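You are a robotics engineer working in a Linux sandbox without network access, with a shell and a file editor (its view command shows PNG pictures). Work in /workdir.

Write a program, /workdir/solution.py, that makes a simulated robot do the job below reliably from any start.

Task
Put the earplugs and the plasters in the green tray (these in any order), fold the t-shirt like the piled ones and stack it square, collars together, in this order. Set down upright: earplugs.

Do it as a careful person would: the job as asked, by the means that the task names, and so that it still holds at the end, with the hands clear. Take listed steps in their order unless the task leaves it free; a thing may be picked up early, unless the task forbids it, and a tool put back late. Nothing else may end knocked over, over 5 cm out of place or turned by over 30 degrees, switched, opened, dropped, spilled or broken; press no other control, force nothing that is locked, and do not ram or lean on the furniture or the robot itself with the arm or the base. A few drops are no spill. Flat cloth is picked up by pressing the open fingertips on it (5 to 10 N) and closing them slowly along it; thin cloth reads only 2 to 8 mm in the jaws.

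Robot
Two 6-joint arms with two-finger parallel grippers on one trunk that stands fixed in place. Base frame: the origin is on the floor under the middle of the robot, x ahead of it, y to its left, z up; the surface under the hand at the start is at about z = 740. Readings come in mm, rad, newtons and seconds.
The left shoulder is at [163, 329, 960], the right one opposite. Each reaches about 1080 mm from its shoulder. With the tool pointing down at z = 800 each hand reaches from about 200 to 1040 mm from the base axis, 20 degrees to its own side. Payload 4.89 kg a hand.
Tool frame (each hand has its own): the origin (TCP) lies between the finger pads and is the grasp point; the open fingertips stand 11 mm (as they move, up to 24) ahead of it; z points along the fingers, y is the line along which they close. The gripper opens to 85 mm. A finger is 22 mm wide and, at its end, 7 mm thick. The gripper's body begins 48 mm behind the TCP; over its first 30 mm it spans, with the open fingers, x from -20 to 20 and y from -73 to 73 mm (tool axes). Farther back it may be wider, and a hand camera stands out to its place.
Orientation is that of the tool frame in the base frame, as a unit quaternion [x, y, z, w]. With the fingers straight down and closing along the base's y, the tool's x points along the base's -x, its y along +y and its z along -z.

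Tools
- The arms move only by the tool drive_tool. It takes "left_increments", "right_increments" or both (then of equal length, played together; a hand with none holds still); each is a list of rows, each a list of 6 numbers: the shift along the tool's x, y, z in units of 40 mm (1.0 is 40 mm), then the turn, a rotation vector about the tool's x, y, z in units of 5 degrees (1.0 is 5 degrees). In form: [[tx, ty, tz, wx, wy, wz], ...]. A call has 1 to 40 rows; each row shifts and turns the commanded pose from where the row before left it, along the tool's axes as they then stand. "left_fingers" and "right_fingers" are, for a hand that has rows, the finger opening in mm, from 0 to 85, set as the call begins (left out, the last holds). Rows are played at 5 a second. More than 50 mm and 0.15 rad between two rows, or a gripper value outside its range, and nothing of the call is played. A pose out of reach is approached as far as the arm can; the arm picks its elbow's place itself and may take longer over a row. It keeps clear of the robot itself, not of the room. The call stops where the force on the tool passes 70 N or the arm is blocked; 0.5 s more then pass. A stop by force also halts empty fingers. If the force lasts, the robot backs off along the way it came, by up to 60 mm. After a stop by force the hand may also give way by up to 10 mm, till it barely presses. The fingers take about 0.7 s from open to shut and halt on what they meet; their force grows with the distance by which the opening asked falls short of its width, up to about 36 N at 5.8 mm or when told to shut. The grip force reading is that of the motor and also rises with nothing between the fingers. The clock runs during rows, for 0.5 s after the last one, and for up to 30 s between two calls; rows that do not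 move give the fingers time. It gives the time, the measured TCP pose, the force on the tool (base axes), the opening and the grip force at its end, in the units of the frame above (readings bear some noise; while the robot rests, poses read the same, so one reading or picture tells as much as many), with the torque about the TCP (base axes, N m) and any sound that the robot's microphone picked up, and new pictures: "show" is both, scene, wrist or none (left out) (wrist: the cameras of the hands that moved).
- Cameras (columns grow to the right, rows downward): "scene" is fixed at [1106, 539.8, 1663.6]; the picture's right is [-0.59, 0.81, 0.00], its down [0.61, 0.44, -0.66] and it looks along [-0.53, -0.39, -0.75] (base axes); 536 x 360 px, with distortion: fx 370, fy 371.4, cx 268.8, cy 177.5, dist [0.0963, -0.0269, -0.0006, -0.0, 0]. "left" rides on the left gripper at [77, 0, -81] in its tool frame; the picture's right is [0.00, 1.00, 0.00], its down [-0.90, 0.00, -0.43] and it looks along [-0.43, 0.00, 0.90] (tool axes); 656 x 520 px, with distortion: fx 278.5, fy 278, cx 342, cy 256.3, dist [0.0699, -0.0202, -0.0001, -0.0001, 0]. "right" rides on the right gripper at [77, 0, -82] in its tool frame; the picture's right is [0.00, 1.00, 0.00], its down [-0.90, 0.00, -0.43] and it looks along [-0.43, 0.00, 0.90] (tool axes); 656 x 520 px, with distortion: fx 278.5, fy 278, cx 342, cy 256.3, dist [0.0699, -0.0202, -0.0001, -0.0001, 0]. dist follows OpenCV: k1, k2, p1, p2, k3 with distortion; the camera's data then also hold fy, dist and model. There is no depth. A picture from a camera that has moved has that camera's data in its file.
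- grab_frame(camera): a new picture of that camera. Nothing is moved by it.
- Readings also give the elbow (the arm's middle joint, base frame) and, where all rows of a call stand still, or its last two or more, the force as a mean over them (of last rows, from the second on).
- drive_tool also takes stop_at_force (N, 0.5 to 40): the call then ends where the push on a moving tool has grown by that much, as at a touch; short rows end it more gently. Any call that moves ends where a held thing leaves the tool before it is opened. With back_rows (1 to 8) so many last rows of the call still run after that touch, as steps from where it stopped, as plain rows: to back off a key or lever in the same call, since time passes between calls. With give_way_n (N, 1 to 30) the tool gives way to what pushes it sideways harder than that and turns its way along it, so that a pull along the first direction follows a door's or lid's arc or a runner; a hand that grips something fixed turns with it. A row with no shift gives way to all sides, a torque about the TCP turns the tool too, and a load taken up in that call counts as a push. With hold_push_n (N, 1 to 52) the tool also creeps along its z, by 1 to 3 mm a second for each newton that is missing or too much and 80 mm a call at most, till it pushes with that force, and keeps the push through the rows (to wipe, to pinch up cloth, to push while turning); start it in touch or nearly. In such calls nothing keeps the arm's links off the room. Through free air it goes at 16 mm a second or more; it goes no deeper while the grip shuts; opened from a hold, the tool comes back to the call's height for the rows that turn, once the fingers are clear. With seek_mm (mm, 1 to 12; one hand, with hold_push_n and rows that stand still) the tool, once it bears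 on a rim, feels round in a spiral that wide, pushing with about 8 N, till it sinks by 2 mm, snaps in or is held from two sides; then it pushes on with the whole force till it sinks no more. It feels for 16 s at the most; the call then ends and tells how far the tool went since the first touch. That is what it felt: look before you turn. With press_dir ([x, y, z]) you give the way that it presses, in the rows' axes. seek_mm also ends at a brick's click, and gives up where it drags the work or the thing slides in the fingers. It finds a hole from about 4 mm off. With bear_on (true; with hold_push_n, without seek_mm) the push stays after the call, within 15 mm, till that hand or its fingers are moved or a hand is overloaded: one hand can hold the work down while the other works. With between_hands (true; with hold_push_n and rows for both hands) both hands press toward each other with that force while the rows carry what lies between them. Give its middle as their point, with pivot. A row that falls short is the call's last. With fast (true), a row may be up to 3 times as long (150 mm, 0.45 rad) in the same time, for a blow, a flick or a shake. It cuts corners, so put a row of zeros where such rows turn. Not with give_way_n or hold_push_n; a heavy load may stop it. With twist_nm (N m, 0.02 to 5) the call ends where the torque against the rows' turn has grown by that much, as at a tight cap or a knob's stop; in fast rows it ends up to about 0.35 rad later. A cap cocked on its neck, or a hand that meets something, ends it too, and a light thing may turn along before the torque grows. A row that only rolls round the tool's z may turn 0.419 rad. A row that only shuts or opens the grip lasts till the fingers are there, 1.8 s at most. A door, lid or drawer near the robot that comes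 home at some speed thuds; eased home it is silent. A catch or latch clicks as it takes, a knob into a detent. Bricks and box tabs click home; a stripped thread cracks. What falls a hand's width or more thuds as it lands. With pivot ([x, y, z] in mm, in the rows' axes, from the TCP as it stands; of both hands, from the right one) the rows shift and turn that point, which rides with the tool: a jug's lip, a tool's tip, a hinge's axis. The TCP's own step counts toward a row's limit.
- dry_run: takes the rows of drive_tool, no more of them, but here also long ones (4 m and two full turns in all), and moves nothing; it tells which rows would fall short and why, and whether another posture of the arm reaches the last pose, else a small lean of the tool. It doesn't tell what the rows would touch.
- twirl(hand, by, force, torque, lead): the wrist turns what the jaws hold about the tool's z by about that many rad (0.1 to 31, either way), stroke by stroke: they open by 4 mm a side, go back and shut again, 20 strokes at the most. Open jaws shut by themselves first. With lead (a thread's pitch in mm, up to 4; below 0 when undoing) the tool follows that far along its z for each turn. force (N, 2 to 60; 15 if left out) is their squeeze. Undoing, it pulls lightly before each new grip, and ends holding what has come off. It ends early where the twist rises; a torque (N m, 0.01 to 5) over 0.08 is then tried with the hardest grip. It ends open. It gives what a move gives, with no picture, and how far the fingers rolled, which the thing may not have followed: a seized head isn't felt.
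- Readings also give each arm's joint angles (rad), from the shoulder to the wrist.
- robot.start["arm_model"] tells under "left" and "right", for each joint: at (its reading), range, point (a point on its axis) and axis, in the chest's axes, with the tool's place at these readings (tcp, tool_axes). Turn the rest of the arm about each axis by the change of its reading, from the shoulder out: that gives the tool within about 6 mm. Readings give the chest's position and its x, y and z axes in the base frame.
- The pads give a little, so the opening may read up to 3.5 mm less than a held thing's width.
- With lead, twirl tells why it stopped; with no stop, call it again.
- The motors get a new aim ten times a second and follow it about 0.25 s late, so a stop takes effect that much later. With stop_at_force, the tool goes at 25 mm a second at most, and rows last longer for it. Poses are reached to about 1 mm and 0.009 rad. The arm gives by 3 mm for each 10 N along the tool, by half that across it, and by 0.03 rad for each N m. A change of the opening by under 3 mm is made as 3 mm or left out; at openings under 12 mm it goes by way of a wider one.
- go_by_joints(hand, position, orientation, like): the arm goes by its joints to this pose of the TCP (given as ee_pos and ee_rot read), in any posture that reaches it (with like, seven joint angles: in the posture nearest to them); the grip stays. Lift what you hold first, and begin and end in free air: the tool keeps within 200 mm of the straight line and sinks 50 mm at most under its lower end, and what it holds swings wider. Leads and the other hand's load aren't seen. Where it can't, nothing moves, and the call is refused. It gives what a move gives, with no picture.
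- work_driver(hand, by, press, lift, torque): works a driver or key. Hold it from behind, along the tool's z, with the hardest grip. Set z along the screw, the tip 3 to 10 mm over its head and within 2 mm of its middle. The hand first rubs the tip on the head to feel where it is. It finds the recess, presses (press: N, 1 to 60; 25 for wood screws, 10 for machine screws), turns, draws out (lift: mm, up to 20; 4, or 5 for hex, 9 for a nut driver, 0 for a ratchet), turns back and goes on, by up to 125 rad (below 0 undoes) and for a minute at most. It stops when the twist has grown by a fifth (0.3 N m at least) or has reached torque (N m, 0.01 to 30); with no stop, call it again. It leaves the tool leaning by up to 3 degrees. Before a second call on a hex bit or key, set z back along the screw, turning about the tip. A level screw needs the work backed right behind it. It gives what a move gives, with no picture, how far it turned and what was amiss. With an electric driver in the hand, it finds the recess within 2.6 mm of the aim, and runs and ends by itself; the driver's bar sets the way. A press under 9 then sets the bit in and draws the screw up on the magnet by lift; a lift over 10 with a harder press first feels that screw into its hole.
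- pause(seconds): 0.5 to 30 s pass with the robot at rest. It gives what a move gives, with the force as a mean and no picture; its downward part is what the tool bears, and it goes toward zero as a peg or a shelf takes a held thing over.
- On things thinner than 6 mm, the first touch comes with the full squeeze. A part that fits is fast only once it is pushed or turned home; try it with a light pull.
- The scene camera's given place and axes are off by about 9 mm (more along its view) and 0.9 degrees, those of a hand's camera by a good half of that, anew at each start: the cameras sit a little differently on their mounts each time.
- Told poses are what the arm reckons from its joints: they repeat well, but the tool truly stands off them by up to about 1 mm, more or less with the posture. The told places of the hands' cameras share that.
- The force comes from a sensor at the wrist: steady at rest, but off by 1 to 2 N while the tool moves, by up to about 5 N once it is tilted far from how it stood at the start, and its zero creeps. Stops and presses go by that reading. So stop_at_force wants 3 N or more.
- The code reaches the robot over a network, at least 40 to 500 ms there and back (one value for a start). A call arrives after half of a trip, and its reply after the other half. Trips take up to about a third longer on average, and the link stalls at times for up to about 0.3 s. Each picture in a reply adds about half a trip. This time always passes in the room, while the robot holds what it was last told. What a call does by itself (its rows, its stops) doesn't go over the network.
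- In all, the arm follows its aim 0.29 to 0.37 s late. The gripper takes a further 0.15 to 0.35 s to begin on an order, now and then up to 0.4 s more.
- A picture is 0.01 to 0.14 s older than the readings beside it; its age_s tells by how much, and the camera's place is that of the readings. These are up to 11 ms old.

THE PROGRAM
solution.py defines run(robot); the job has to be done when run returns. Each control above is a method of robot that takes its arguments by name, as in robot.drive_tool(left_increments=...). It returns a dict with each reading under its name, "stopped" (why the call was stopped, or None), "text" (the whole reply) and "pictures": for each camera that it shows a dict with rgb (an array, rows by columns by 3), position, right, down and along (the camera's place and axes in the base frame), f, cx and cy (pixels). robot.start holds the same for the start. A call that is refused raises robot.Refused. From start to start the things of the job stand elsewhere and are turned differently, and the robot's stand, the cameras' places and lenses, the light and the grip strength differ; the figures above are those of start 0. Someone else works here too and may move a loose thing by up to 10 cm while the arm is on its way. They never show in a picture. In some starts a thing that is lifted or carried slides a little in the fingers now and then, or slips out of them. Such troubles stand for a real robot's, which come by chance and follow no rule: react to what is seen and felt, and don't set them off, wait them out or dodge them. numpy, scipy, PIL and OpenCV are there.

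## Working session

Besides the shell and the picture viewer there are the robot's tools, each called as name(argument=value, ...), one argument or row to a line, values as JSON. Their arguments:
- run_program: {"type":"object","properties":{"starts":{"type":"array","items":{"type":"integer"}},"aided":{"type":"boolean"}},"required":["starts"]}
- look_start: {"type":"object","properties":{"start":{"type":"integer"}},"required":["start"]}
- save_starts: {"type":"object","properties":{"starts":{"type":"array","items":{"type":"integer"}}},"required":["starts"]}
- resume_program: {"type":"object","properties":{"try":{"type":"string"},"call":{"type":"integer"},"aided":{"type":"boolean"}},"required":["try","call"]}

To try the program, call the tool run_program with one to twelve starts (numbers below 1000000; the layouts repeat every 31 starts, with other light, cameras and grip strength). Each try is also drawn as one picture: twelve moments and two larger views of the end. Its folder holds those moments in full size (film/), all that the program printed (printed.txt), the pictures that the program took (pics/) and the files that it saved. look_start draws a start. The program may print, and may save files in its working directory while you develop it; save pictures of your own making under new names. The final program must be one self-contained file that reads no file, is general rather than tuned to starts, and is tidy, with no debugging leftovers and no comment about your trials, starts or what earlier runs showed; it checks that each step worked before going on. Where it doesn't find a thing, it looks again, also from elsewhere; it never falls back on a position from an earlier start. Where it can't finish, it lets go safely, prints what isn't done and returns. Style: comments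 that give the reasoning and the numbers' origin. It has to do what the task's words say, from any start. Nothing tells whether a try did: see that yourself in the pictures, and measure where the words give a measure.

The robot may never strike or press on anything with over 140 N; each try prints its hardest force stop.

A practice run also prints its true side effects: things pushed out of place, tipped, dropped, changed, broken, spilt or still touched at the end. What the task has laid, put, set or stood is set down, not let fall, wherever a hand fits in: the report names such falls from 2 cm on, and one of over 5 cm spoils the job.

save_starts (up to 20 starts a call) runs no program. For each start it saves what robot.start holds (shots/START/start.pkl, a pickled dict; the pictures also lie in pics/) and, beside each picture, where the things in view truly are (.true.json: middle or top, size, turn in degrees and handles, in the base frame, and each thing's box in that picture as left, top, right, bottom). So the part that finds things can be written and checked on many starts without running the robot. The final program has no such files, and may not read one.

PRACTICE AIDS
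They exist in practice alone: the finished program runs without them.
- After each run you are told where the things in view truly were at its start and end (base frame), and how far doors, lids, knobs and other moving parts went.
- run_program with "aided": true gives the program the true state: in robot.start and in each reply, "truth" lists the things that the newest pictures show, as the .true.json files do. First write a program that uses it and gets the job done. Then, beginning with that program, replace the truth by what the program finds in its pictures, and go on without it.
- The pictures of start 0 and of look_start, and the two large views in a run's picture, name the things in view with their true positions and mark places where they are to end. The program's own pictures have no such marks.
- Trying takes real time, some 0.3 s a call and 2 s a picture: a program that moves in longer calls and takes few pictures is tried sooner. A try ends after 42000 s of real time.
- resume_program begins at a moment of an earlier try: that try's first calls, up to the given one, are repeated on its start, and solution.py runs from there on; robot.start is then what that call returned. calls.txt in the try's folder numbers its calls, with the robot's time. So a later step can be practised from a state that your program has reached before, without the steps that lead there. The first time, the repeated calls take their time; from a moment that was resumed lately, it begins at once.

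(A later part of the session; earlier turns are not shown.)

run_program(
  starts=[40,55,42,60,44,43,56,31,48,52,34,58],
  aided=true,
)

```text
start 40: the program ran to its end; ended at 158 s after 67 calls; force stops 0; side effects: none; picture: runs/011_start40/film.png
truly, at the start (base frame, mm): earplugs middle [746.0, 254.0, 766.0], turned -167.0 degrees; green tray top [598.0, 210.0, 744.0], turned -90.0 degrees; plasters middle [733.0, -465.0, 762.0], turned -51.0 degrees; orange t-shirt middle [807.0, -129.0, 750.0], its own corners (two of the hem, then the upper outer ends) [[550.0, 56.0, 742.0], [574.0, -418.0, 750.0], [947.0, -443.0, 743.0], [871.0, 238.0, 766.0]], the middle of its top edge [1035.0, -86.0, 742.0], 70% lying open; green tray middle [598.0, 210.0, 755.0], turned -90.0 degrees
truly, at the end (base frame, mm): earplugs middle [599.0, 245.0, 770.0], turned -167.0 degrees; green tray top [598.0, 210.0, 744.0], turned -90.0 degrees; plasters middle [600.0, 176.0, 766.0], turned -52.0 degrees; orange t-shirt middle [753.0, -611.0, 777.0], its own corners (two of the hem, then the upper outer ends) [[729.0, -329.0, 753.0], [912.0, -652.0, 787.0], [875.0, -677.0, 789.0], [770.0, -358.0, 750.0]], the middle of its top edge [945.0, -673.0, 781.0], 40% lying open; folded orange t-shirt middle [790.0, -702.0, 769.0], turned -80.0 degrees; folded orange t-shirt middle [795.0, -701.0, 749.0], turned -82.0 degrees; overshoe carton middle [1130.0, -840.0, 795.0], turned -95.0 degrees
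FAILED Trouble('the right hand stopped short of [ 899. -780.  940.]')

start 55: the program ran to its end; ended at 172 s after 72 calls; force stops 0; side effects: none; picture: runs/011_start55/film.png
truly, at the start (base frame, mm): earplugs middle [723.0, 258.0, 766.0], turned 158.0 degrees; green tray top [598.0, 260.0, 744.0], turned -90.0 degrees; plasters middle [729.0, -393.0, 762.0], turned -81.0 degrees; orange t-shirt middle [807.0, -79.0, 750.0], its own corners (two of the hem, then the upper outer ends) [[550.0, 106.0, 742.0], [574.0, -368.0, 750.0], [947.0, -393.0, 743.0], [871.0, 288.0, 766.0]], the middle of its top edge [1035.0, -36.0, 742.0], 70% lying open; green tray middle [598.0, 260.0, 755.0], turned -90.0 degrees
truly, at the end (base frame, mm): earplugs middle [598.0, 294.0, 770.0], turned 159.0 degrees; green tray top [598.0, 260.0, 744.0], turned -90.0 degrees; plasters middle [599.0, 228.0, 766.0], turned -80.0 degrees; orange t-shirt middle [768.0, -543.0, 780.0], its own corners (two of the hem, then the upper outer ends) [[818.0, -291.0, 752.0], [877.0, -640.0, 782.0], [876.0, -633.0, 803.0], [833.0, -382.0, 742.0]], the middle of its top edge [945.0, -635.0, 781.0], 37% lying open
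FAILED Trouble("packet can't be seen")

start 42: the program ran to its end; ended at 197 s after 75 calls; force stops 0; side effects: none; picture: runs/011_start42/film.png
truly, at the start (base frame, mm): earplugs middle [737.0, 175.0, 766.0], turned -109.0 degrees; green tray top [598.0, 210.0, 744.0], turned -90.0 degrees; plasters middle [768.0, -452.0, 762.0], turned -70.0 degrees; orange t-shirt middle [807.0, -129.0, 750.0], its own corners (two of the hem, then the upper outer ends) [[550.0, 56.0, 742.0], [574.0, -418.0, 750.0], [947.0, -443.0, 743.0], [871.0, 238.0, 766.0]], the middle of its top edge [1035.0, -86.0, 742.0], 70% lying open; green tray middle [598.0, 210.0, 755.0], turned -90.0 degrees; folded orange t-shirt middle [736.0, -668.0, 769.0], turned -97.0 degrees; folded orange t-shirt middle [740.0, -681.0, 749.0], turned -99.0 degrees
truly, at the end (base frame, mm): earplugs middle [598.0, 242.0, 770.0], turned -124.0 degrees; green tray top [598.0, 210.0, 744.0], turned -90.0 degrees; plasters middle [598.0, 176.0, 766.0], turned -71.0 degrees; orange t-shirt middle [727.0, -599.0, 782.0], its own corners (two of the hem, then the upper outer ends) [[779.0, -351.0, 744.0], [875.0, -625.0, 789.0], [845.0, -707.0, 789.0], [792.0, -408.0, 744.0]], the middle of its top edge [890.0, -729.0, 781.0], 34% lying open; folded orange t-shirt middle [736.0, -669.0, 769.0], turned -97.0 degrees; folded orange t-shirt middle [740.0, -681.0, 749.0], turned -99.0 degrees

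start 60: the program ran to its end; ended at 181 s after 70 calls; force stops 0; side effects: wj tee is still touched; picture: runs/011_start60/film.png
truly, at the start (base frame, mm): earplugs middle [778.0, 359.0, 766.0], turned 62.0 degrees; green tray top [598.0, 260.0, 744.0], turned -90.0 degrees; plasters middle [745.0, -391.0, 762.0], turned -101.0 degrees; orange t-shirt middle [807.0, -79.0, 750.0], its own corners (two of the hem, then the upper outer ends) [[550.0, 106.0, 742.0], [574.0, -368.0, 750.0], [947.0, -393.0, 743.0], [871.0, 288.0, 766.0]], the middle of its top edge [1035.0, -36.0, 742.0], 70% lying open
truly, at the end (base frame, mm): earplugs middle [600.0, 294.0, 770.0], turned 61.0 degrees; green tray top [598.0, 260.0, 744.0], turned -90.0 degrees; plasters middle [599.0, 228.0, 766.0], turned -102.0 degrees; orange t-shirt middle [730.0, -582.0, 783.0], its own corners (two of the hem, then the upper outer ends) [[762.0, -365.0, 742.0], [870.0, -642.0, 781.0], [896.0, -710.0, 787.0], [777.0, -454.0, 777.0]], the middle of its top edge [905.0, -568.0, 781.0], 34% lying open; folded orange t-shirt middle [774.0, -605.0, 749.0], turned -85.0 degrees; folded orange t-shirt middle [770.0, -606.0, 769.0], turned -82.0 degrees
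FAILED Trouble('no cloth in the right hand')

start 44: the program ran to its end; ended at 185 s after 69 calls; force stops 0; side effects: none; picture: runs/011_start44/film.png
truly, at the start (base frame, mm): earplugs middle [752.0, 236.0, 766.0], turned 102.0 degrees; green tray top [598.0, 210.0, 744.0], turned -90.0 degrees; plasters middle [718.0, -451.0, 762.0], turned -99.0 degrees; orange t-shirt middle [807.0, -129.0, 750.0], its own corners (two of the hem, then the upper outer ends) [[550.0, 56.0, 742.0], [574.0, -418.0, 750.0], [947.0, -443.0, 743.0], [871.0, 238.0, 766.0]], the middle of its top edge [1035.0, -86.0, 742.0], 70% lying open; green tray middle [598.0, 210.0, 755.0], turned -90.0 degrees; folded orange t-shirt middle [801.0, -655.0, 769.0], turned -93.0 degrees
truly, at the end (base frame, mm): earplugs middle [599.0, 244.0, 770.0], turned 102.0 degrees; green tray top [598.0, 210.0, 744.0], turned -90.0 degrees; plasters middle [598.0, 174.0, 766.0], turned -98.0 degrees; orange t-shirt middle [810.0, -646.0, 790.0], its own corners (two of the hem, then the upper outer ends) [[959.0, -489.0, 752.0], [881.0, -815.0, 784.0], [915.0, -757.0, 782.0], [901.0, -613.0, 784.0]], the middle of its top edge [973.0, -693.0, 781.0], 31% lying open; folded orange t-shirt middle [809.0, -680.0, 749.0], turned -98.0 degrees; folded orange t-shirt middle [805.0, -666.0, 769.0], turned -95.0 degrees
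FAILED Trouble('no cloth in the right hand')

start 43: the program ran to its end; ended at 210 s after 74 calls; force stops 0; side effects: none; picture: runs/011_start43/film.png
truly, at the start (base frame, mm): earplugs middle [718.0, 377.0, 766.0], turned 103.0 degrees; green tray top [598.0, 260.0, 744.0], turned -90.0 degrees; plasters middle [791.0, -412.0, 762.0], turned -85.0 degrees; orange t-shirt middle [807.0, -79.0, 750.0], its own corners (two of the hem, then the upper outer ends) [[550.0, 106.0, 742.0], [574.0, -368.0, 750.0], [947.0, -393.0, 743.0], [871.0, 288.0, 766.0]], the middle of its top edge [1035.0, -36.0, 742.0], 70% lying open; green tray middle [598.0, 260.0, 755.0], turned -90.0 degrees; folded orange t-shirt middle [785.0, -618.0, 769.0], turned -95.0 degrees; folded orange t-shirt middle [789.0, -633.0, 749.0], turned -98.0 degrees
truly, at the end (base frame, mm): earplugs middle [599.0, 293.0, 770.0], turned 103.0 degrees; green tray top [598.0, 260.0, 744.0], turned -90.0 degrees; plasters middle [597.0, 227.0, 766.0], turned -85.0 degrees; orange t-shirt middle [768.0, -575.0, 783.0], its own corners (two of the hem, then the upper outer ends) [[865.0, -391.0, 742.0], [843.0, -729.0, 782.0], [883.0, -694.0, 783.0], [872.0, -408.0, 754.0]], the middle of its top edge [937.0, -665.0, 781.0], 36% lying open; folded orange t-shirt middle [787.0, -622.0, 769.0], turned -96.0 degrees; folded orange t-shirt middle [791.0, -636.0, 749.0], turned -98.0 degrees

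start 56: the program ran to its end; ended at 193 s after 75 calls; force stops 0; side effects: none; picture: runs/011_start56/film.png
truly, at the start (base frame, mm): earplugs middle [705.0, 341.0, 766.0], turned -52.0 degrees; green tray top [548.0, 210.0, 744.0], turned -90.0 degrees; plasters middle [711.0, -462.0, 762.0], turned -89.0 degrees; orange t-shirt middle [757.0, -129.0, 750.0], its own corners (two of the hem, then the upper outer ends) [[500.0, 56.0, 742.0], [524.0, -418.0, 750.0], [897.0, -443.0, 743.0], [821.0, 238.0, 766.0]], the middle of its top edge [985.0, -86.0, 742.0], 70% lying open; green tray middle [548.0, 210.0, 755.0], turned -90.0 degrees
truly, at the end (base frame, mm): earplugs middle [547.0, 242.0, 770.0], turned -54.0 degrees; green tray top [548.0, 210.0, 744.0], turned -90.0 degrees; plasters middle [549.0, 175.0, 766.0], turned -86.0 degrees; orange t-shirt middle [700.0, -671.0, 779.0], its own corners (two of the hem, then the upper outer ends) [[837.0, -554.0, 749.0], [804.0, -783.0, 795.0], [797.0, -754.0, 801.0], [806.0, -626.0, 782.0]], the middle of its top edge [864.0, -707.0, 781.0], 31% lying open; folded orange t-shirt middle [721.0, -753.0, 769.0], turned -101.0 degrees; folded orange t-shirt middle [723.0, -760.0, 749.0], turned -104.0 degrees

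start 31: the program ran to its end; ended at 181 s after 64 calls; force stops 0; side effects: none; picture: runs/011_start31/film.png
truly, at the start (base frame, mm): earplugs middle [814.0, 331.0, 766.0], turned -122.0 degrees; green tray top [598.0, 210.0, 744.0], turned -90.0 degrees; plasters middle [726.0, -457.0, 762.0], turned -109.0 degrees; orange t-shirt middle [807.0, -129.0, 750.0], its own corners (two of the hem, then the upper outer ends) [[550.0, 56.0, 742.0], [574.0, -418.0, 750.0], [947.0, -443.0, 743.0], [871.0, 238.0, 766.0]], the middle of its top edge [1035.0, -86.0, 742.0], 70% lying open; folded orange t-shirt middle [798.0, -683.0, 769.0], turned -80.0 degrees; folded orange t-shirt middle [803.0, -682.0, 749.0], turned -82.0 degrees
truly, at the end (base frame, mm): earplugs middle [599.0, 245.0, 770.0], turned -123.0 degrees; green tray top [598.0, 210.0, 744.0], turned -90.0 degrees; plasters middle [599.0, 177.0, 766.0], turned -110.0 degrees; orange t-shirt middle [746.0, -598.0, 777.0], its own corners (two of the hem, then the upper outer ends) [[717.0, -339.0, 745.0], [884.0, -663.0, 781.0], [890.0, -657.0, 787.0], [740.0, -360.0, 747.0]], the middle of its top edge [944.0, -649.0, 781.0], 40% lying open; folded orange t-shirt middle [798.0, -683.0, 769.0], turned -80.0 degrees; folded orange t-shirt middle [803.0, -682.0, 749.0], turned -82.0 degrees; overshoe carton middle [1130.0, -840.0, 795.0], turned -95.0 degrees
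FAILED Trouble('the right hand stopped short of [ 900. -797.  890.]')

start 48: the program ran to its end; ended at 112 s after 51 calls; force stops 0; side effects: wj tee is still touched; picture: runs/011_start48/film.png
truly, at the start (base frame, mm): earplugs middle [760.0, 483.0, 766.0], turned -32.0 degrees; green tray top [548.0, 410.0, 744.0], turned -90.0 degrees; plasters middle [726.0, -245.0, 762.0], turned -84.0 degrees; orange t-shirt middle [757.0, 71.0, 750.0], its own corners (two of the hem, then the upper outer ends) [[500.0, 256.0, 742.0], [524.0, -218.0, 750.0], [897.0, -243.0, 743.0], [821.0, 438.0, 766.0]], the middle of its top edge [985.0, 114.0, 742.0], 70% lying open; green tray middle [548.0, 410.0, 755.0], turned -90.0 degrees
truly, at the end (base frame, mm): earplugs middle [548.0, 446.0, 770.0], turned -32.0 degrees; green tray top [548.0, 410.0, 744.0], turned -90.0 degrees; plasters middle [548.0, 376.0, 766.0], turned -70.0 degrees; orange t-shirt middle [764.0, 110.0, 746.0], its own corners (two of the hem, then the upper outer ends) [[651.0, -232.0, 742.0], [773.0, -235.0, 742.0], [760.0, 254.0, 741.0], [841.0, 265.0, 745.0]], the middle of its top edge [802.0, 404.0, 742.0], 53% lying open; green tray middle [548.0, 410.0, 755.0], turned -90.0 degrees
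FAILED Trouble('no cloth in the left hand')

start 52: the program ran to its end; ended at 33 s after 19 calls; force stops 0; side effects: none; picture: runs/011_start52/film.png
truly, at the start (base frame, mm): earplugs middle [643.0, 449.0, 766.0], turned -155.0 degrees; green tray top [498.0, 360.0, 744.0], turned -90.0 degrees; plasters middle [662.0, -286.0, 762.0], turned -94.0 degrees; orange t-shirt middle [707.0, 21.0, 750.0], its own corners (two of the hem, then the upper outer ends) [[450.0, 206.0, 742.0], [474.0, -268.0, 750.0], [847.0, -293.0, 743.0], [771.0, 388.0, 766.0]], the middle of its top edge [935.0, 64.0, 742.0], 70% lying open; green tray middle [498.0, 360.0, 755.0], turned -90.0 degrees; folded orange t-shirt middle [660.0, -526.0, 769.0], turned -101.0 degrees
truly, at the end (base frame, mm): earplugs middle [631.0, 451.0, 766.0], turned -146.0 degrees; green tray top [498.0, 360.0, 744.0], turned -90.0 degrees; plasters middle [662.0, -286.0, 762.0], turned -94.0 degrees; orange t-shirt middle [707.0, 21.0, 750.0], its own corners (two of the hem, then the upper outer ends) [[450.0, 206.0, 742.0], [474.0, -268.0, 750.0], [847.0, -293.0, 743.0], [771.0, 388.0, 766.0]], the middle of its top edge [935.0, 64.0, 742.0], 70% lying open; green tray middle [498.0, 360.0, 755.0], turned -90.0 degrees
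FAILED Trouble('stopped in row 6 (left hand): the held thing left the tool; the commanded pose is now the measured one')

start 34: the program ran to its end; ended at 181 s after 75 calls; force stops 0; side effects: none; picture: runs/011_start34/film.png
truly, at the start (base frame, mm): earplugs middle [790.0, 375.0, 766.0], turned -117.0 degrees; green tray top [598.0, 360.0, 744.0], turned -90.0 degrees; plasters middle [736.0, -309.0, 762.0], turned -104.0 degrees; orange t-shirt middle [807.0, 21.0, 750.0], its own corners (two of the hem, then the upper outer ends) [[550.0, 206.0, 742.0], [574.0, -268.0, 750.0], [947.0, -293.0, 743.0], [871.0, 388.0, 766.0]], the middle of its top edge [1035.0, 64.0, 742.0], 70% lying open; green tray middle [598.0, 360.0, 755.0], turned -90.0 degrees
truly, at the end (base frame, mm): earplugs middle [599.0, 396.0, 770.0], turned -162.0 degrees; green tray top [598.0, 360.0, 744.0], turned -90.0 degrees; plasters middle [599.0, 330.0, 766.0], turned -103.0 degrees; orange t-shirt middle [769.0, -520.0, 783.0], its own corners (two of the hem, then the upper outer ends) [[784.0, -274.0, 745.0], [886.0, -640.0, 783.0], [893.0, -586.0, 795.0], [826.0, -344.0, 752.0]], the middle of its top edge [943.0, -520.0, 781.0], 35% lying open; folded orange t-shirt middle [772.0, -549.0, 769.0], turned -73.0 degrees; folded orange t-shirt middle [777.0, -555.0, 749.0], turned -76.0 degrees; green tray middle [598.0, 360.0, 755.0], turned -90.0 degrees

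start 58: the program ran to its end; ended at 124 s after 51 calls; force stops 0; side effects: wj tee is still touched; picture: runs/011_start58/film.png
truly, at the start (base frame, mm): earplugs middle [728.0, 339.0, 766.0], turned -121.0 degrees; green tray top [598.0, 310.0, 744.0], turned -90.0 degrees; plasters middle [779.0, -344.0, 762.0], turned -72.0 degrees; orange t-shirt middle [807.0, -29.0, 750.0], its own corners (two of the hem, then the upper outer ends) [[550.0, 156.0, 742.0], [574.0, -318.0, 750.0], [947.0, -343.0, 743.0], [871.0, 338.0, 766.0]], the middle of its top edge [1035.0, 14.0, 742.0], 70% lying open; green tray middle [598.0, 310.0, 755.0], turned -90.0 degrees
truly, at the end (base frame, mm): earplugs middle [597.0, 344.0, 770.0], turned -124.0 degrees; green tray top [598.0, 310.0, 744.0], turned -90.0 degrees; plasters middle [598.0, 278.0, 766.0], turned -58.0 degrees; orange t-shirt middle [831.0, -4.0, 767.0], its own corners (two of the hem, then the upper outer ends) [[705.0, -305.0, 742.0], [833.0, -278.0, 742.0], [813.0, 110.0, 741.0], [901.0, 120.0, 745.0]], the middle of its top edge [881.0, 256.0, 742.0], 44% lying open; green tray middle [598.0, 310.0, 755.0], turned -90.0 degrees
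FAILED Trouble('stopped in row 5 (left hand): the held thing left the tool; the commanded pose is now the measured one')
```

```bash
cd /workdir; for s in 40 55 42 60 44 43 56 31 48 34 58; do echo == $s; grep "^>>" runs/011_start$s/log.txt | grep -v "variant\|^>> pile" | sed -E 's/np.float64\(([-0-9]+\.?[0-9]?)[0-9e-]*\)/\1/g; s/array//g; s/ +/ /g' | cut -c1-210; done; tail -n 22 runs/011_start48/log.txt | grep "^#" | cut -c1-200;  tail -n 22 runs/011_start58/log.txt | grep "^#"| cut -c1-200; grep "^#1[5-9]" runs/011_start52/log.txt | cut -c1-200
```

```text
== 40
>> strip [854. 229.2] 82.3 len 689.7 edges [([-134., 149.]), ([-139., 135.]), ([-137., 133.]), ([-136., 136.]), ([-133., 138.])] mark (([10.4, -3.8]), 89.9512153320155)
>> lay 206 [-40. 180.] 20.0 (206.4, ([ 37.5, -121.3]), -90.0, -0.4)
>> packet [-42.1 166.9] 26.3
>> tug 209.4 [ 47.5 -121.3] -90.0 -0.6
>> packet [ 0.1 18.3] 5.9
>> tug 31.1 [ 77.5 -121.3] -90.0 -0.1
== 55
>> strip [853.2 280.3] 82.0 len 688.6 edges [([-138., 145.]), ([-141., 142.]), ([-146., 142.]), ([-144., 144.]), ([-141., 147.])] mark (([12.1, 4.6]), 90.73103032198081)
>> lay 207 [-80. 140.] 30.0 (207.4, ([ 87.5, -130.4]), -90.0, 0.2)
>> packet [-74.6 128.9] 33.6
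>> tug 206.4 [ 97.5 -130.4] -90.0 -0.1
== 42
>> strip [845.7 231.8] 82.5 len 691.9 edges [([-124., 139.]), ([-127., 126.]), ([-133., 125.]), ([-131., 129.]), ([-126., 132.])] mark (([11.6, -6.6]), 89.09690908018233)
>> lay 203 [-40. 160.] 30.0 (203.4, ([ 47.5, -115.1]), -90.0, 0.2)
>> packet [-46.5 146.9] 38.8
>> tug 214.9 [ 67.5 -115.1] -90.0 -0.0
>> packet [-6. 15.1] 3.2
>> tug 21.7 [ 97.5 -115.1] -90.0 -0.1
>> packet [ -1.3 -11.4] 6.0
== 60
>> strip [855.8 278.9] 82.6 len 688.9 edges [([-140., 149.]), ([-144., 142.]), ([-144., 141.]), ([-143., 142.]), ([-142., 149.])] mark (([11.4, 6.2]), 90.52196971872331)
>> lay 125 [-40. 80.] 20.0 (124.7, ([ 97.5, -128.8]), -90.0, 0.2)
>> packet [-48.2 80.2] 22.1
>> tug 151.3 [ 97.5 -128.8] -90.0 1.7
>> packet [-23. -14.3] 16.3
>> tug 112.6 [-152.5 128.8] 90.0 -0.7
== 44
>> strip [843.3 230.5] 83.1 len 690.8 edges [([-125., 142.]), ([-135., 133.]), ([-138., 130.]), ([-131., 131.]), ([-126., 136.])] mark (([ 9.9, -8.4]), 89.9609957083693)
>> lay 212 [-60. 160.] 30.0 (212.1, ([ 57.5, -109.2]), -90.0, 0.5)
>> packet [-72.4 148.3] 37.8
>> tug 225.7 [ 77.5 -109.2] -90.0 0.4
>> packet [8.8 0.8] 3.5
>> tug 18.5 [-158.5 -103.2] 180.0 0.1
== 43
>> strip [844.5 282.9] 83.1 len 691.9 edges [([-134., 142.]), ([-138., 135.]), ([-138., 136.]), ([-138., 135.]), ([-135., 141.])] mark (([11. , -2.8]), 89.30350616693767)
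>> lay 181 [-80. 140.] 20.0 (180.5, ([ 77.5, -113.3]), -90.0, -0.0)
>> packet [-88.2 124.2] 25.5
>> tug 184.6 [ 97.5 -113.3] -90.0 0.0
>> packet [-3. 5.9] 6.0
>> tug 46.7 [ 97.5 -113.3] -90.0 1.9
>> packet [ 0.6 -14.8] 3.6
== 56
>> strip [804.9 230.9] 82.7 len 690.2 edges [([-137., 148.]), ([-140., 139.]), ([-145., 139.]), ([-142., 140.]), ([-138., 145.])] mark (([10.6, 4.4]), 89.7365078628941)
>> lay 158 [-40. 120.] 20.0 (154.7, ([ 57.5, -119.6]), -90.0, 0.5)
>> packet [-37.5 105.3] 23.7
>> tug 155.5 [ 77.5 -119.6] -90.0 -0.6
>> packet [17.9 23.1] 0.8
>> tug 30.7 [ -82.5 -119.6] -90.0 -0.1
>> packet [-7.9 4.3] -11.1
== 31
>> strip [842.5 228.2] 82.9 len 688.4 edges [([-141., 144.]), ([-146., 144.]), ([-147., 143.]), ([-144., 143.]), ([-141., 146.])] mark (([12.4, 3.9]), 90.51564731231862)
>> lay 190 [-60. 160.] 20.0 (189.0, ([ 57.5, -130.7]), -90.0, 0.0)
>> packet [-66.2 148.5] 29.8
>> tug 214.5 [ 77.5 -130.7] -90.0 -0.7
== 48
>> strip [798.7 434.3] 83.0 len 691.3 edges [([-134., 146.]), ([-140., 140.]), ([-144., 138.]), ([-141., 140.]), ([-138., 146.])] mark (([10.6, 2. ]), 89.84433921527275)
>> lay 21 [ 0. 20.] 0.0 (21.3, ([ -2.5, -126.6]), -90.0, 0.0)
== 34
>> strip [854.6 376. ] 82.4 len 685.8 edges [([-137., 144.]), ([-141., 140.]), ([-140., 138.]), ([-141., 140.]), ([-140., 141.])] mark (([15.2, 1.6]), 90.59397289143239)
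>> lay 76 [-0. 60.] 10.0 (76.2, ([ 27.5, -125. ]), -90.0, 0.4)
>> packet [-0.3 65.5] 8.5
>> tug 78.1 [ 27.5 -125. ] -90.0 -0.3
>> packet [-5. -9.9] 3.0
>> tug 16.4 [-12.5 125. ] 90.0 -0.0
>> packet [ 2.2 -0.2] 1.4
== 58
>> strip [846.6 335.4] 82.5 len 695.9 edges [([-134., 144.]), ([-138., 139.]), ([-140., 134.]), ([-138., 136.]), ([-134., 142.])] mark (([11.2, -4.3]), 89.34792360736067)
>> lay 97 [-20. 80.] 10.0 (97.0, ([ 47.5, -123.1]), -90.0, 0.4)
#48 t106 r2360 fold_in_half:move |r [881,57,873] F[1,1,0] w84.9 |l [569,207,874] F[1,3,0] w84.9  
#49 t108 r2402 fold_in_half:move |l [631,87,754] F[0,3,1] w44.9 |r [883,56,752] F[0,1,0] w44.9  
#50 t109 r2497 fold_in_half:stay |l [632,87,752] F[0,3,1] w44.9 |r [884,56,747] F[0,0,0] w44.9  
#51 t112 r2836 fold_in_half:stay |l [635,87,748] F[-1,1,7] w0.0 |r [886,56,748] F[0,0,8] w6.9  
#45 t108 r2274 look_for:move |l [673,54,1281] F[0,-1,-1] w85.1 |r [480,-559,1071] F[0,0,-1] w85.1  
#46 view left
#47 t112 r2292 fold_in_half:move |r [923,-42,873] F[0,0,0] w85.1 |l [619,108,875] F[1,-1,-1] w85.1  
#48 t115 r2335 fold_in_half:move |l [680,-11,754] F[1,-2,0] w45.1 |r [925,-43,752] F[-1,0,0] w45.1  
#49 t116 r2466 fold_in_half:stay |l [682,-11,749] F[1,-2,-1] w45.1 |r [926,-43,747] F[-2,1,2] w45.1  
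#50 t122 r3127 fold_in_half:stay |l [686,-12,748] F[0,0,8] w7.8 |r [927,-43,746] F[-1,2,7] w6.7  
#51 t124 r3316 fold_in_half:move |l [679,-11,888] F[1,-2,-1] w0.0 |r [926,-44,889] F[-2,1,-1] w3.3 stopped in row 5 (left hand): the held thing left the tool; the commanded pose is now the  [('stopped
#15 t25 r125 put_in_tray:feel |l [644,450,764] F[0,0,0] w66.4  
#16 t28 r136 put_in_tray:stay |l [644,450,764] F[0,0,0] w43.5  
#17 t31 r155 look_for:move |r [526,71,1219] F[0,0,-1] w85.3  
#18 view right
#19 t33 r166 put_in_tray:move |l [547,414,810] F[0,0,0] w0.0 stopped in row 6 (left hand): the held thing left the tool; the commanded pose is now the  [('stopped in row 6 (left hand)', 'the held thin
```

```bash
cd /workdir; ls; ls runs | tail -30; wc -l dev/*.py; nproc
```

```text
__pycache__
dev
pics
runs
shots
solution.py
start0
v
008_start44
008_start48
008_start52
008_start56
009_start31
009_start34
009_start40
009_start42
009_start43
009_start44
009_start48
009_start52
009_start55
009_start56
009_start58
009_start60
010_start31
010_start48
011_start31
011_start34
011_start40
011_start42
011_start43
011_start44
011_start48
011_start52
011_start55
011_start56
011_start58
011_start60
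  371 dev/act.py
  162 dev/base.py
   11 dev/cal0.py
   11 dev/cal1.py
   19 dev/const.py
   16 dev/e1.py
   25 dev/e2.py
   33 dev/e3.py
   99 dev/e4.py
   37 dev/e5.py
   10 dev/e6.py
   20 dev/fake.py
   10 dev/kin.py
   25 dev/log.py
   17 dev/sheet.py
   13 dev/t1.py
   15 dev/t2.py
   12 dev/t3.py
   18 dev/t4.py
   11 dev/tab.py
   27 dev/tr.py
   11 dev/tr2.py
   12 dev/tr3.py
    8 dev/var.py
  345 dev/vis.py
   31 dev/viz.py
 1369 total
2
```

```bash
cd /workdir; cat dev/vis.py
```

```text
import cv2
import numpy as np
from scipy.optimize import least_squares
from scipy.spatial.transform import Rotation as Rot

TABLE = 740.0
PILE_HEIGHT = 39.0

# ------------------------------------------------------------------ pictures

CELL = 2.0                                 # mm a map cell: about one pixel from survey height
MAP_X = np.arange(340.0, 1260.0, CELL)     # the maps span what the two hands can reach of the table
MAP_Y = np.arange(-1040.0, 820.0, CELL)
# The open fingers and the palm in a hand camera's picture (pixels), with a margin for its mount.
OWN_HAND = np.array([[0, 375], [105, 345], [175, 272], [252, 272], [252, 385], [420, 385], [420, 272],
                     [515, 272], [585, 345], [656, 365], [656, 520], [0, 520]], np.int32)


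def cells_to_xy(points):
    """Map cells (column, row), as OpenCV gives them, to base x, y."""
    points = np.asarray(points, float).reshape(-1, 2)
    return np.stack([MAP_X[0] + CELL * points[:, 1], MAP_Y[0] + CELL * points[:, 0]], 1)


def xy_to_cells(points):
    return (np.asarray(points, float) - [MAP_X[0], MAP_Y[0]])[:, ::-1] / CELL


class View:
    """A hand camera's picture. `mount` (shift in mm, turn in rad, camera axes) corrects its told pose."""

    def __init__(self, picture, hand, mount):
        self.rgb, self.hand, self.mount = picture["rgb"], hand, mount
        self.told_place = np.array(picture["position"], float)
        self.told_axes = np.array([picture["right"], picture["down"], picture["along"]], float).T
        self.lens = np.array([[picture["f"], 0, picture["cx"]], [0, picture["fy"], picture["cy"]], [0, 0, 1]])
        self.dist = np.array(picture["dist"], float)
        self.free = np.ones(self.rgb.shape[:2], np.uint8)
        cv2.fillPoly(self.free, [OWN_HAND], 0)
        self.colours = self._sort_colours()

    def pose(self, mount=None):
        mount = self.mount if mount is None else mount
        return (self.told_place + self.told_axes @ mount[:3],
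                self.told_axes @ Rot.from_rotvec(mount[3:]).as_matrix())

    def project(self, points):
        """Base points to pixels; what lies far outside the lens's field goes off the picture."""
        place, axes = self.pose()
        local = (np.asarray(points, float) - place) @ axes
        x, y = (local[..., i] / np.maximum(local[..., 2], 1.0) for i in (0, 1))
        k1, k2, p1, p2, k3 = self.dist
        r2 = x * x + y * y
        gain = 1 + r2 * (k1 + r2 * (k2 + r2 * k3))
        u = self.lens[0, 2] + self.lens[0, 0] * (x * gain + 2 * p1 * x * y + p2 * (r2 + 2 * x * x))
        v = self.lens[1, 2] + self.lens[1, 1] * (y * gain + 2 * p2 * x * y + p1 * (r2 + 2 * y * y))
        return np.where((r2 < 2.6)[..., None], np.stack([u, v], -1), -1000.0)

    def rays(self, pixels):
        """Pixels to directions in the camera's axes."""
        flat = cv2.undistortPoints(np.asarray(pixels, float).reshape(-1, 1, 2), self.lens, self.dist)
        return np.c_[flat.reshape(-1, 2), np.ones(len(flat))]

    def on_level(self, rays, z, mount=None):
        """Where rays meet the level z, as x, y."""
        place, axes = self.pose(mount)
        way = rays @ axes.T
        return place[:2] + way[:, :2] * ((z - place[2]) / np.minimum(way[:, 2], -1e-3))[:, None]

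    def from_above(self, image, z):
        """An image of this view, redrawn as a map of the level z."""
        grid = np.stack([*np.meshgrid(MAP_X, MAP_Y, indexing="ij"), np.full((len(MAP_X), len(MAP_Y)), z)], -1)
        return cv2.remap(image, self.project(grid).astype(np.float32), None, cv2.INTER_LINEAR)

    def _sort_colours(self):
        """Masks by colour, after the table top has set the white balance."""
        image = cv2.GaussianBlur(self.rgb, (0, 0), 0.7).astype(np.float32) + 1
        paleness = np.where(self.free > 0, image.min(2), 0)
        white = np.median(image[paleness >= np.percentile(paleness[self.free > 0], 85)], axis=0)
        hue, strength, value = cv2.split(cv2.cvtColor(image / white, cv2.COLOR_RGB2HSV))
        self.hsv = hue, strength, value
        masks = {"orange": ((hue < 30) | (hue > 350)) & (strength > 0.40) & (value > 0.12),
                 "yellow": (hue > 40) & (hue < 66) & (strength > 0.40) & (value > 0.35),
                 "green": (hue > 90) & (hue < 170) & (strength > 0.20) & (value > 0.04),
                 "blue": (hue > 200) & (hue < 245) & (strength > 0.30) & (value > 0.08),
                 "pale": (strength < 0.22) & (value > 0.5)}
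        return {name: mask.astype(np.uint8) * self.free for name, mask in masks.items()}


def table_matches(a, b):
    """Marks on the bare table that two views both show, as pairs of rays."""
    half, reach = 10, 18           # cells: a 42 mm patch, sought 36 mm round, more than two mounts can be off
    maps, bare = [], []
    for view in (a, b):
        grey = cv2.cvtColor(view.rgb, cv2.COLOR_RGB2GRAY).astype(np.float32)
        broad = cv2.GaussianBlur(grey, (0, 0), 3)
        inside = cv2.erode(cv2.morphologyEx(view.colours["pale"], cv2.MORPH_CLOSE, np.ones((5, 5))), np.ones((9, 9)))
        maps.append(view.from_above((cv2.GaussianBlur(grey, (0, 0), 0.9) - broad) / (broad + 10) * inside, TABLE))
        bare.append(view.from_above(inside, TABLE))
    both = cv2.erode(bare[0] & bare[1], np.ones((9, 9)))
    edge = half + reach + 1
    both[:edge], both[-edge:], both[:, :edge], both[:, -edge:] = 0, 0, 0, 0
    marks = cv2.goodFeaturesToTrack(maps[0], 120, 0.002, 10, mask=both, blockSize=5)
    pairs = []
    for col, row in [] if marks is None else marks.reshape(-1, 2).astype(int):
        patch = maps[0][row - half:row + half + 1, col - half:col + half + 1]
        field = maps[1][row - half - reach:row + half + reach + 1, col - half - reach:col + half + reach + 1]
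        score = cv2.matchTemplate(field, patch, cv2.TM_CCOEFF_NORMED)
        _, best, _, (j, i) = cv2.minMaxLoc(score)
        if best > 0.55 and 0 < i < 2 * reach and 0 < j < 2 * reach:
            fine = [(lo - hi) / (2 * (lo + hi - 2 * best) - 1e-9)      # the top of a parabola through the peak
                    for lo, hi in ((score[i, j - 1], score[i, j + 1]), (score[i - 1, j], score[i + 1, j]))]
            pairs.append([(col, row), (col + j - reach + fine[0], row + i - reach + fine[1])])
    if not pairs:
        return np.zeros((0, 3)), np.zeros((0, 3))
    return tuple(view.rays(view.project(np.c_[cells_to_xy(cells), np.full(len(cells), TABLE)]))
                 for view, cells in zip((a, b), np.swapaxes(pairs, 0, 1)))


def calibrate(views, mounts):
    """Correct both cameras' mounts, in place, till all views agree on the marks of the table."""
    links = [(a, b, *table_matches(a, b)) for i, a in enumerate(views) for b in views[:i]]
    likely = np.tile([4, 4, 7, 0.007, 0.007, 0.007], 2)      # the stated size of a mount's error

    def gaps(guess):
        mount = dict(zip(mounts, (guess * likely).reshape(2, 6)))
        return np.concatenate([a.on_level(ra, TABLE, mount[a.hand]) - b.on_level(rb, TABLE, mount[b.hand])
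                               for a, b, ra, rb in links])

    guess = np.zeros(12)
    for scale in (12.0, 4.0, 1.5):                           # ever stricter with false matches
        guess = least_squares(lambda g: np.r_[gaps(g).ravel(), g], guess, loss="cauchy", f_scale=scale).x
    for mount, fitted in zip(mounts.values(), (guess * likely).reshape(2, 6)):
        mount[:] = fitted
    return np.linalg.norm(gaps(guess), axis=1)


# ------------------------------------------------------------------ finding things

def unit(degrees):
    return np.array([np.cos(np.radians(degrees)), np.sin(np.radians(degrees))])


def bearing(vector):
    return float(np.degrees(np.arctan2(vector[1], vector[0])))


def wrap(degrees):
    return (degrees + 180) % 360 - 180


class Frame:
    """A place on the table and a heading in degrees. Its own coordinates are (ahead, to the left)."""

    def __init__(self, place, heading):
        self.place, self.heading = np.array(place, float), float(heading)

    def axes(self):
        return np.array([unit(self.heading), unit(self.heading + 90)])

    def base(self, points):
        return self.place + np.asarray(points, float) @ self.axes()

    def local(self, points):
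        return (np.asarray(points, float) - self.place) @ self.axes().T


def filled(mask):
    """A mask without holes: prints and labels belong to what bears them."""
    found, _ = cv2.findContours(mask, cv2.RETR_EXTERNAL, cv2.CHAIN_APPROX_SIMPLE)
    return cv2.drawContours(np.zeros_like(mask), found, -1, 1, cv2.FILLED)


def blobs(view, colour):
    """Hulls (pixels) of the patches of a colour that are wholly in sight and lie on the table or its things."""
    mask = cv2.morphologyEx(view.colours[colour], cv2.MORPH_CLOSE, np.ones((5, 5)))
    ground = sum(view.colours[name] for name in ("pale", "orange", "green") if name != colour) > 0
    sight = cv2.erode(view.free, np.ones((5, 5)), borderValue=0)
    for contour in cv2.findContours(mask, cv2.RETR_EXTERNAL, cv2.CHAIN_APPROX_NONE)[0]:
        if cv2.contourArea(contour) > 60 and sight[contour[:, 0, 1], contour[:, 0, 0]].all():
            hull = cv2.convexHull(contour)
            body = cv2.fillPoly(np.zeros_like(mask), [hull], 1)
            ring = (cv2.dilate(body, np.ones((25, 25))) & ~cv2.dilate(body, np.ones((9, 9))) & view.free) > 0
            if ground[ring].mean() > 0.6:
                yield hull.reshape(-1, 2)


def find_tub(view, colour, diameter, height):
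    """Middle of an upright tub, from its lid: the side of the outline away from the camera is the lid's rim."""
    place = view.pose()[0]
    best = None
    for hull in blobs(view, colour):
        rim = view.on_level(view.rays(hull), TABLE + height)
        out = rim.mean(0) - place[:2]
        wall = np.linalg.norm(out) * height / (place[2] - TABLE)        # how much of the side shows
        out = unit(bearing(out))
        along, across = rim @ out, rim @ [-out[1], out[0]]
        misfit = abs(np.ptp(across) - diameter) + max(0, diameter - np.ptp(along), np.ptp(along) - diameter - wall)
        if misfit < 0.3 * diameter and (best is None or misfit < best[0]):
            side = (across.min() + across.max()) / 2
            best = misfit, out * (along.max() - np.ptp(across) / 2) + side * np.array([-out[1], out[0]])
    return None if best is None else best[1]


def box_of(points, near):
    """Smallest rectangle round points: middle, bearing of the side nearest `near`, length that way, width."""
    turn = cv2.minAreaRect(points.astype(np.float32))[2]
    turn = near + (turn - near + 45) % 90 - 45
    axes = np.array([unit(turn), unit(turn + 90)])
    low, high = (points @ axes.T).min(0), (points @ axes.T).max(0)
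    return (low + high) / 2 @ axes, turn, *(high - low)


def find_tray(view):
    """Middle of the tray and the bearing of its long side."""
    for hull in blobs(view, "green"):
        rays = view.rays(hull)
        top, foot = (view.on_level(rays, TABLE + z).astype(np.float32) for z in (30, 4))
        area, common = cv2.intersectConvexConvex(cv2.convexHull(top), cv2.convexHull(foot))
        if area > 0:
            middle, turn, length, width = box_of(common.reshape(-1, 2), 90)
            if length < width:
                turn, length, width = turn - 90, width, length
            if abs(length - 150) < 25 and abs(width - 130) < 25 and area > 0.85 * length * width:
                return middle, turn
    return None


def cloth_map(view, z):
    """The orange cloth in a view, with its print, as a map of the level z."""
    cloth = filled(cv2.morphologyEx(view.colours["orange"], cv2.MORPH_CLOSE, np.ones((3, 3))))
    return (view.from_above(cloth * 255, z) > 127).astype(np.uint8)


def whole_cloths(view, z, without=None):
    """Outlines of the cloths of which the view shows all, less what lies in the polygon `without`."""
    cloth = cloth_map(view, z)
    if without is not None:
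        cv2.fillPoly(cloth, [np.round(xy_to_cells(without)).astype(np.int32)], 0)
    sight = view.from_above(cv2.erode(view.free, np.ones((5, 5)), borderValue=0), z)
    sight = cv2.erode(sight, np.ones((3, 3)), borderValue=0)
    for contour in cv2.findContours(cv2.morphologyEx(cloth, cv2.MORPH_OPEN, np.ones((3, 3))),
                                    cv2.RETR_EXTERNAL, cv2.CHAIN_APPROX_NONE)[0]:
        area = cv2.contourArea(contour) * CELL ** 2
        if area > 40e3 and sight[contour[:, 0, 1], contour[:, 0, 0]].all():
            yield area, cells_to_xy(contour)


def prints(view, z):
    """Middle and line of each whole white print on the cloth."""
    inside = cv2.erode(cloth_map(view, z), np.ones((7, 7))) > 0
    if not inside.any():
        return
    strength = view.from_above(view.hsv[1], z)
    ink = np.clip(0.8 - strength / np.median(strength[inside]), 0, 0.4) * inside
    count, labels = cv2.connectedComponents(cv2.dilate((ink > 0.05).astype(np.uint8), np.ones((7, 7))))
    for label in range(1, count):
        rows, cols = np.nonzero((labels == label) & (ink > 0))
        if len(rows) > 250:
            points, weight = cells_to_xy(np.c_[cols, rows]), ink[rows, cols]
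            spread, axes = np.linalg.eigh(np.cov(points.T, aweights=weight))
            if 34 < np.sqrt(spread[1]) < 52 and np.sqrt(spread[0]) < 22:      # two lines, about 150 by 45 mm
                yield np.average(points, axis=0, weights=weight), bearing(axes[:, 1])


def print_on(view, z, outline):
    """The print inside an outline, or None."""
    polygon = outline.astype(np.float32)
    return next((p for p in prints(view, z) if cv2.pointPolygonTest(polygon, tuple(p[0]), False) > 0), None)


def find_pile(view):
    """The pile: its place is that of the top shirt's print, its heading the way to the collar."""
    for area, outline in whole_cloths(view, TABLE + PILE_HEIGHT - 8):
        middle, turn, length, width = box_of(outline, 0)
        if length < width:
            turn, length, width = wrap(turn + 90), width, length
        mark = print_on(view, TABLE + PILE_HEIGHT, outline)
        if mark and 300 < length < 430 and 230 < width < 340 and area > 0.85 * length * width:
            frame = Frame(mark[0], turn)
            local = frame.local(outline)
            # The fold edge is straight from side to side; the shoulders slope away from the collar.
            spans = [np.ptp(local[sign * local[:, 0] > (sign * local[:, 0]).max() - 16, 1]) for sign in (1, -1)]
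            return Frame(mark[0], wrap(turn + (0 if spans[0] < spans[1] else 180))), outline
    return None


def hull_sides(outline):
    """The long sides of an outline's hull: their ends, and how far the outline falls back from them."""
    corners = np.sort(cv2.convexHull(outline.astype(np.float32), returnPoints=False).ravel())
    hull = outline[corners].astype(np.float32)
    kept = cv2.approxPolyDP(hull, 4.0, True).reshape(-1, 2)
    corners = np.sort([corners[np.argmin(np.linalg.norm(hull - point, axis=1))] for point in kept])
    for first, last in zip(corners, np.roll(corners, -1)):
        part = np.roll(outline, -first, 0)[:(last - first) % len(outline) + 1]
        if np.linalg.norm(part[-1] - part[0]) > 100:
            yield part[0], part[-1], np.abs((part - part[0]) @ unit(bearing(part[-1] - part[0]) + 90)).max()


def inside_edge(outline, frame, left, inset):
    """The point `inset` inside the edge that a frame faces, on the line `left` mm to its left."""
    local = frame.local(outline)
    return frame.base([local[np.abs(local[:, 1] - left) < 3, 0].max() - inset, left])


def find_shirt(view):
    """The unfolded shirt: its outline, and frames at the middle of its hem and neck that face outward."""
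    for area, outline in whole_cloths(view, TABLE + 4):
        if area < 170e3:
            continue
        sides = [(Frame((a + b) / 2, bearing(b - a) + 90), np.linalg.norm(b - a), depth)
                 for a, b, depth in hull_sides(outline)]
        for frame, _, _ in sides:
            if frame.local(outline.mean(0))[0] > 0:
                frame.heading = wrap(frame.heading + 180)
        # The hem is the one long side without a bay (the flanks have the armpits); the neck is the shallow
        # bay between the collar's two peaks, opposite to it.
        hems = [frame for frame, length, depth in sides if length > 380 and depth < 25]
        necks = [frame for frame, length, depth in sides if 115 < length < 200 and 7 < depth < 50
                 and hems and abs(wrap(frame.heading - hems[0].heading)) > 150]
        if necks:
            return outline, hems[0], min(necks, key=lambda frame: hems[0].local(frame.place)[0])
    return None


def find_strip(view, without):
    """The shirt with its sides folded under: a frame on its middle line, level with the collar's peaks and
    facing out, its outline in that frame, and its print."""
    for area, outline in whole_cloths(view, TABLE + 10, without):
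        mark = print_on(view, TABLE + 15, outline)
        if area > 120e3 and mark:
            middle, turn, length, width = box_of(outline, bearing(mark[0] - outline.mean(0)))
            frame = Frame(middle, turn)
            along = np.linspace(-length / 2 + 60, length / 2 - 90, 12)
            slope, offset = np.polyfit(along, [np.mean(edges_at(frame.local(outline), s)) for s in along], 1)
            frame = Frame(frame.base([0, offset]), turn + np.degrees(slope))
            frame = Frame(frame.base([frame.local(outline)[:, 0].max(), 0]), frame.heading)
            return frame, frame.local(outline), mark
    return None


def edges_at(local, along):
    """The right and the left edge of an outline at one place along it."""
    across = local[np.abs(local[:, 0] - along) < 8, 1]
    return across.min(), across.max()
```

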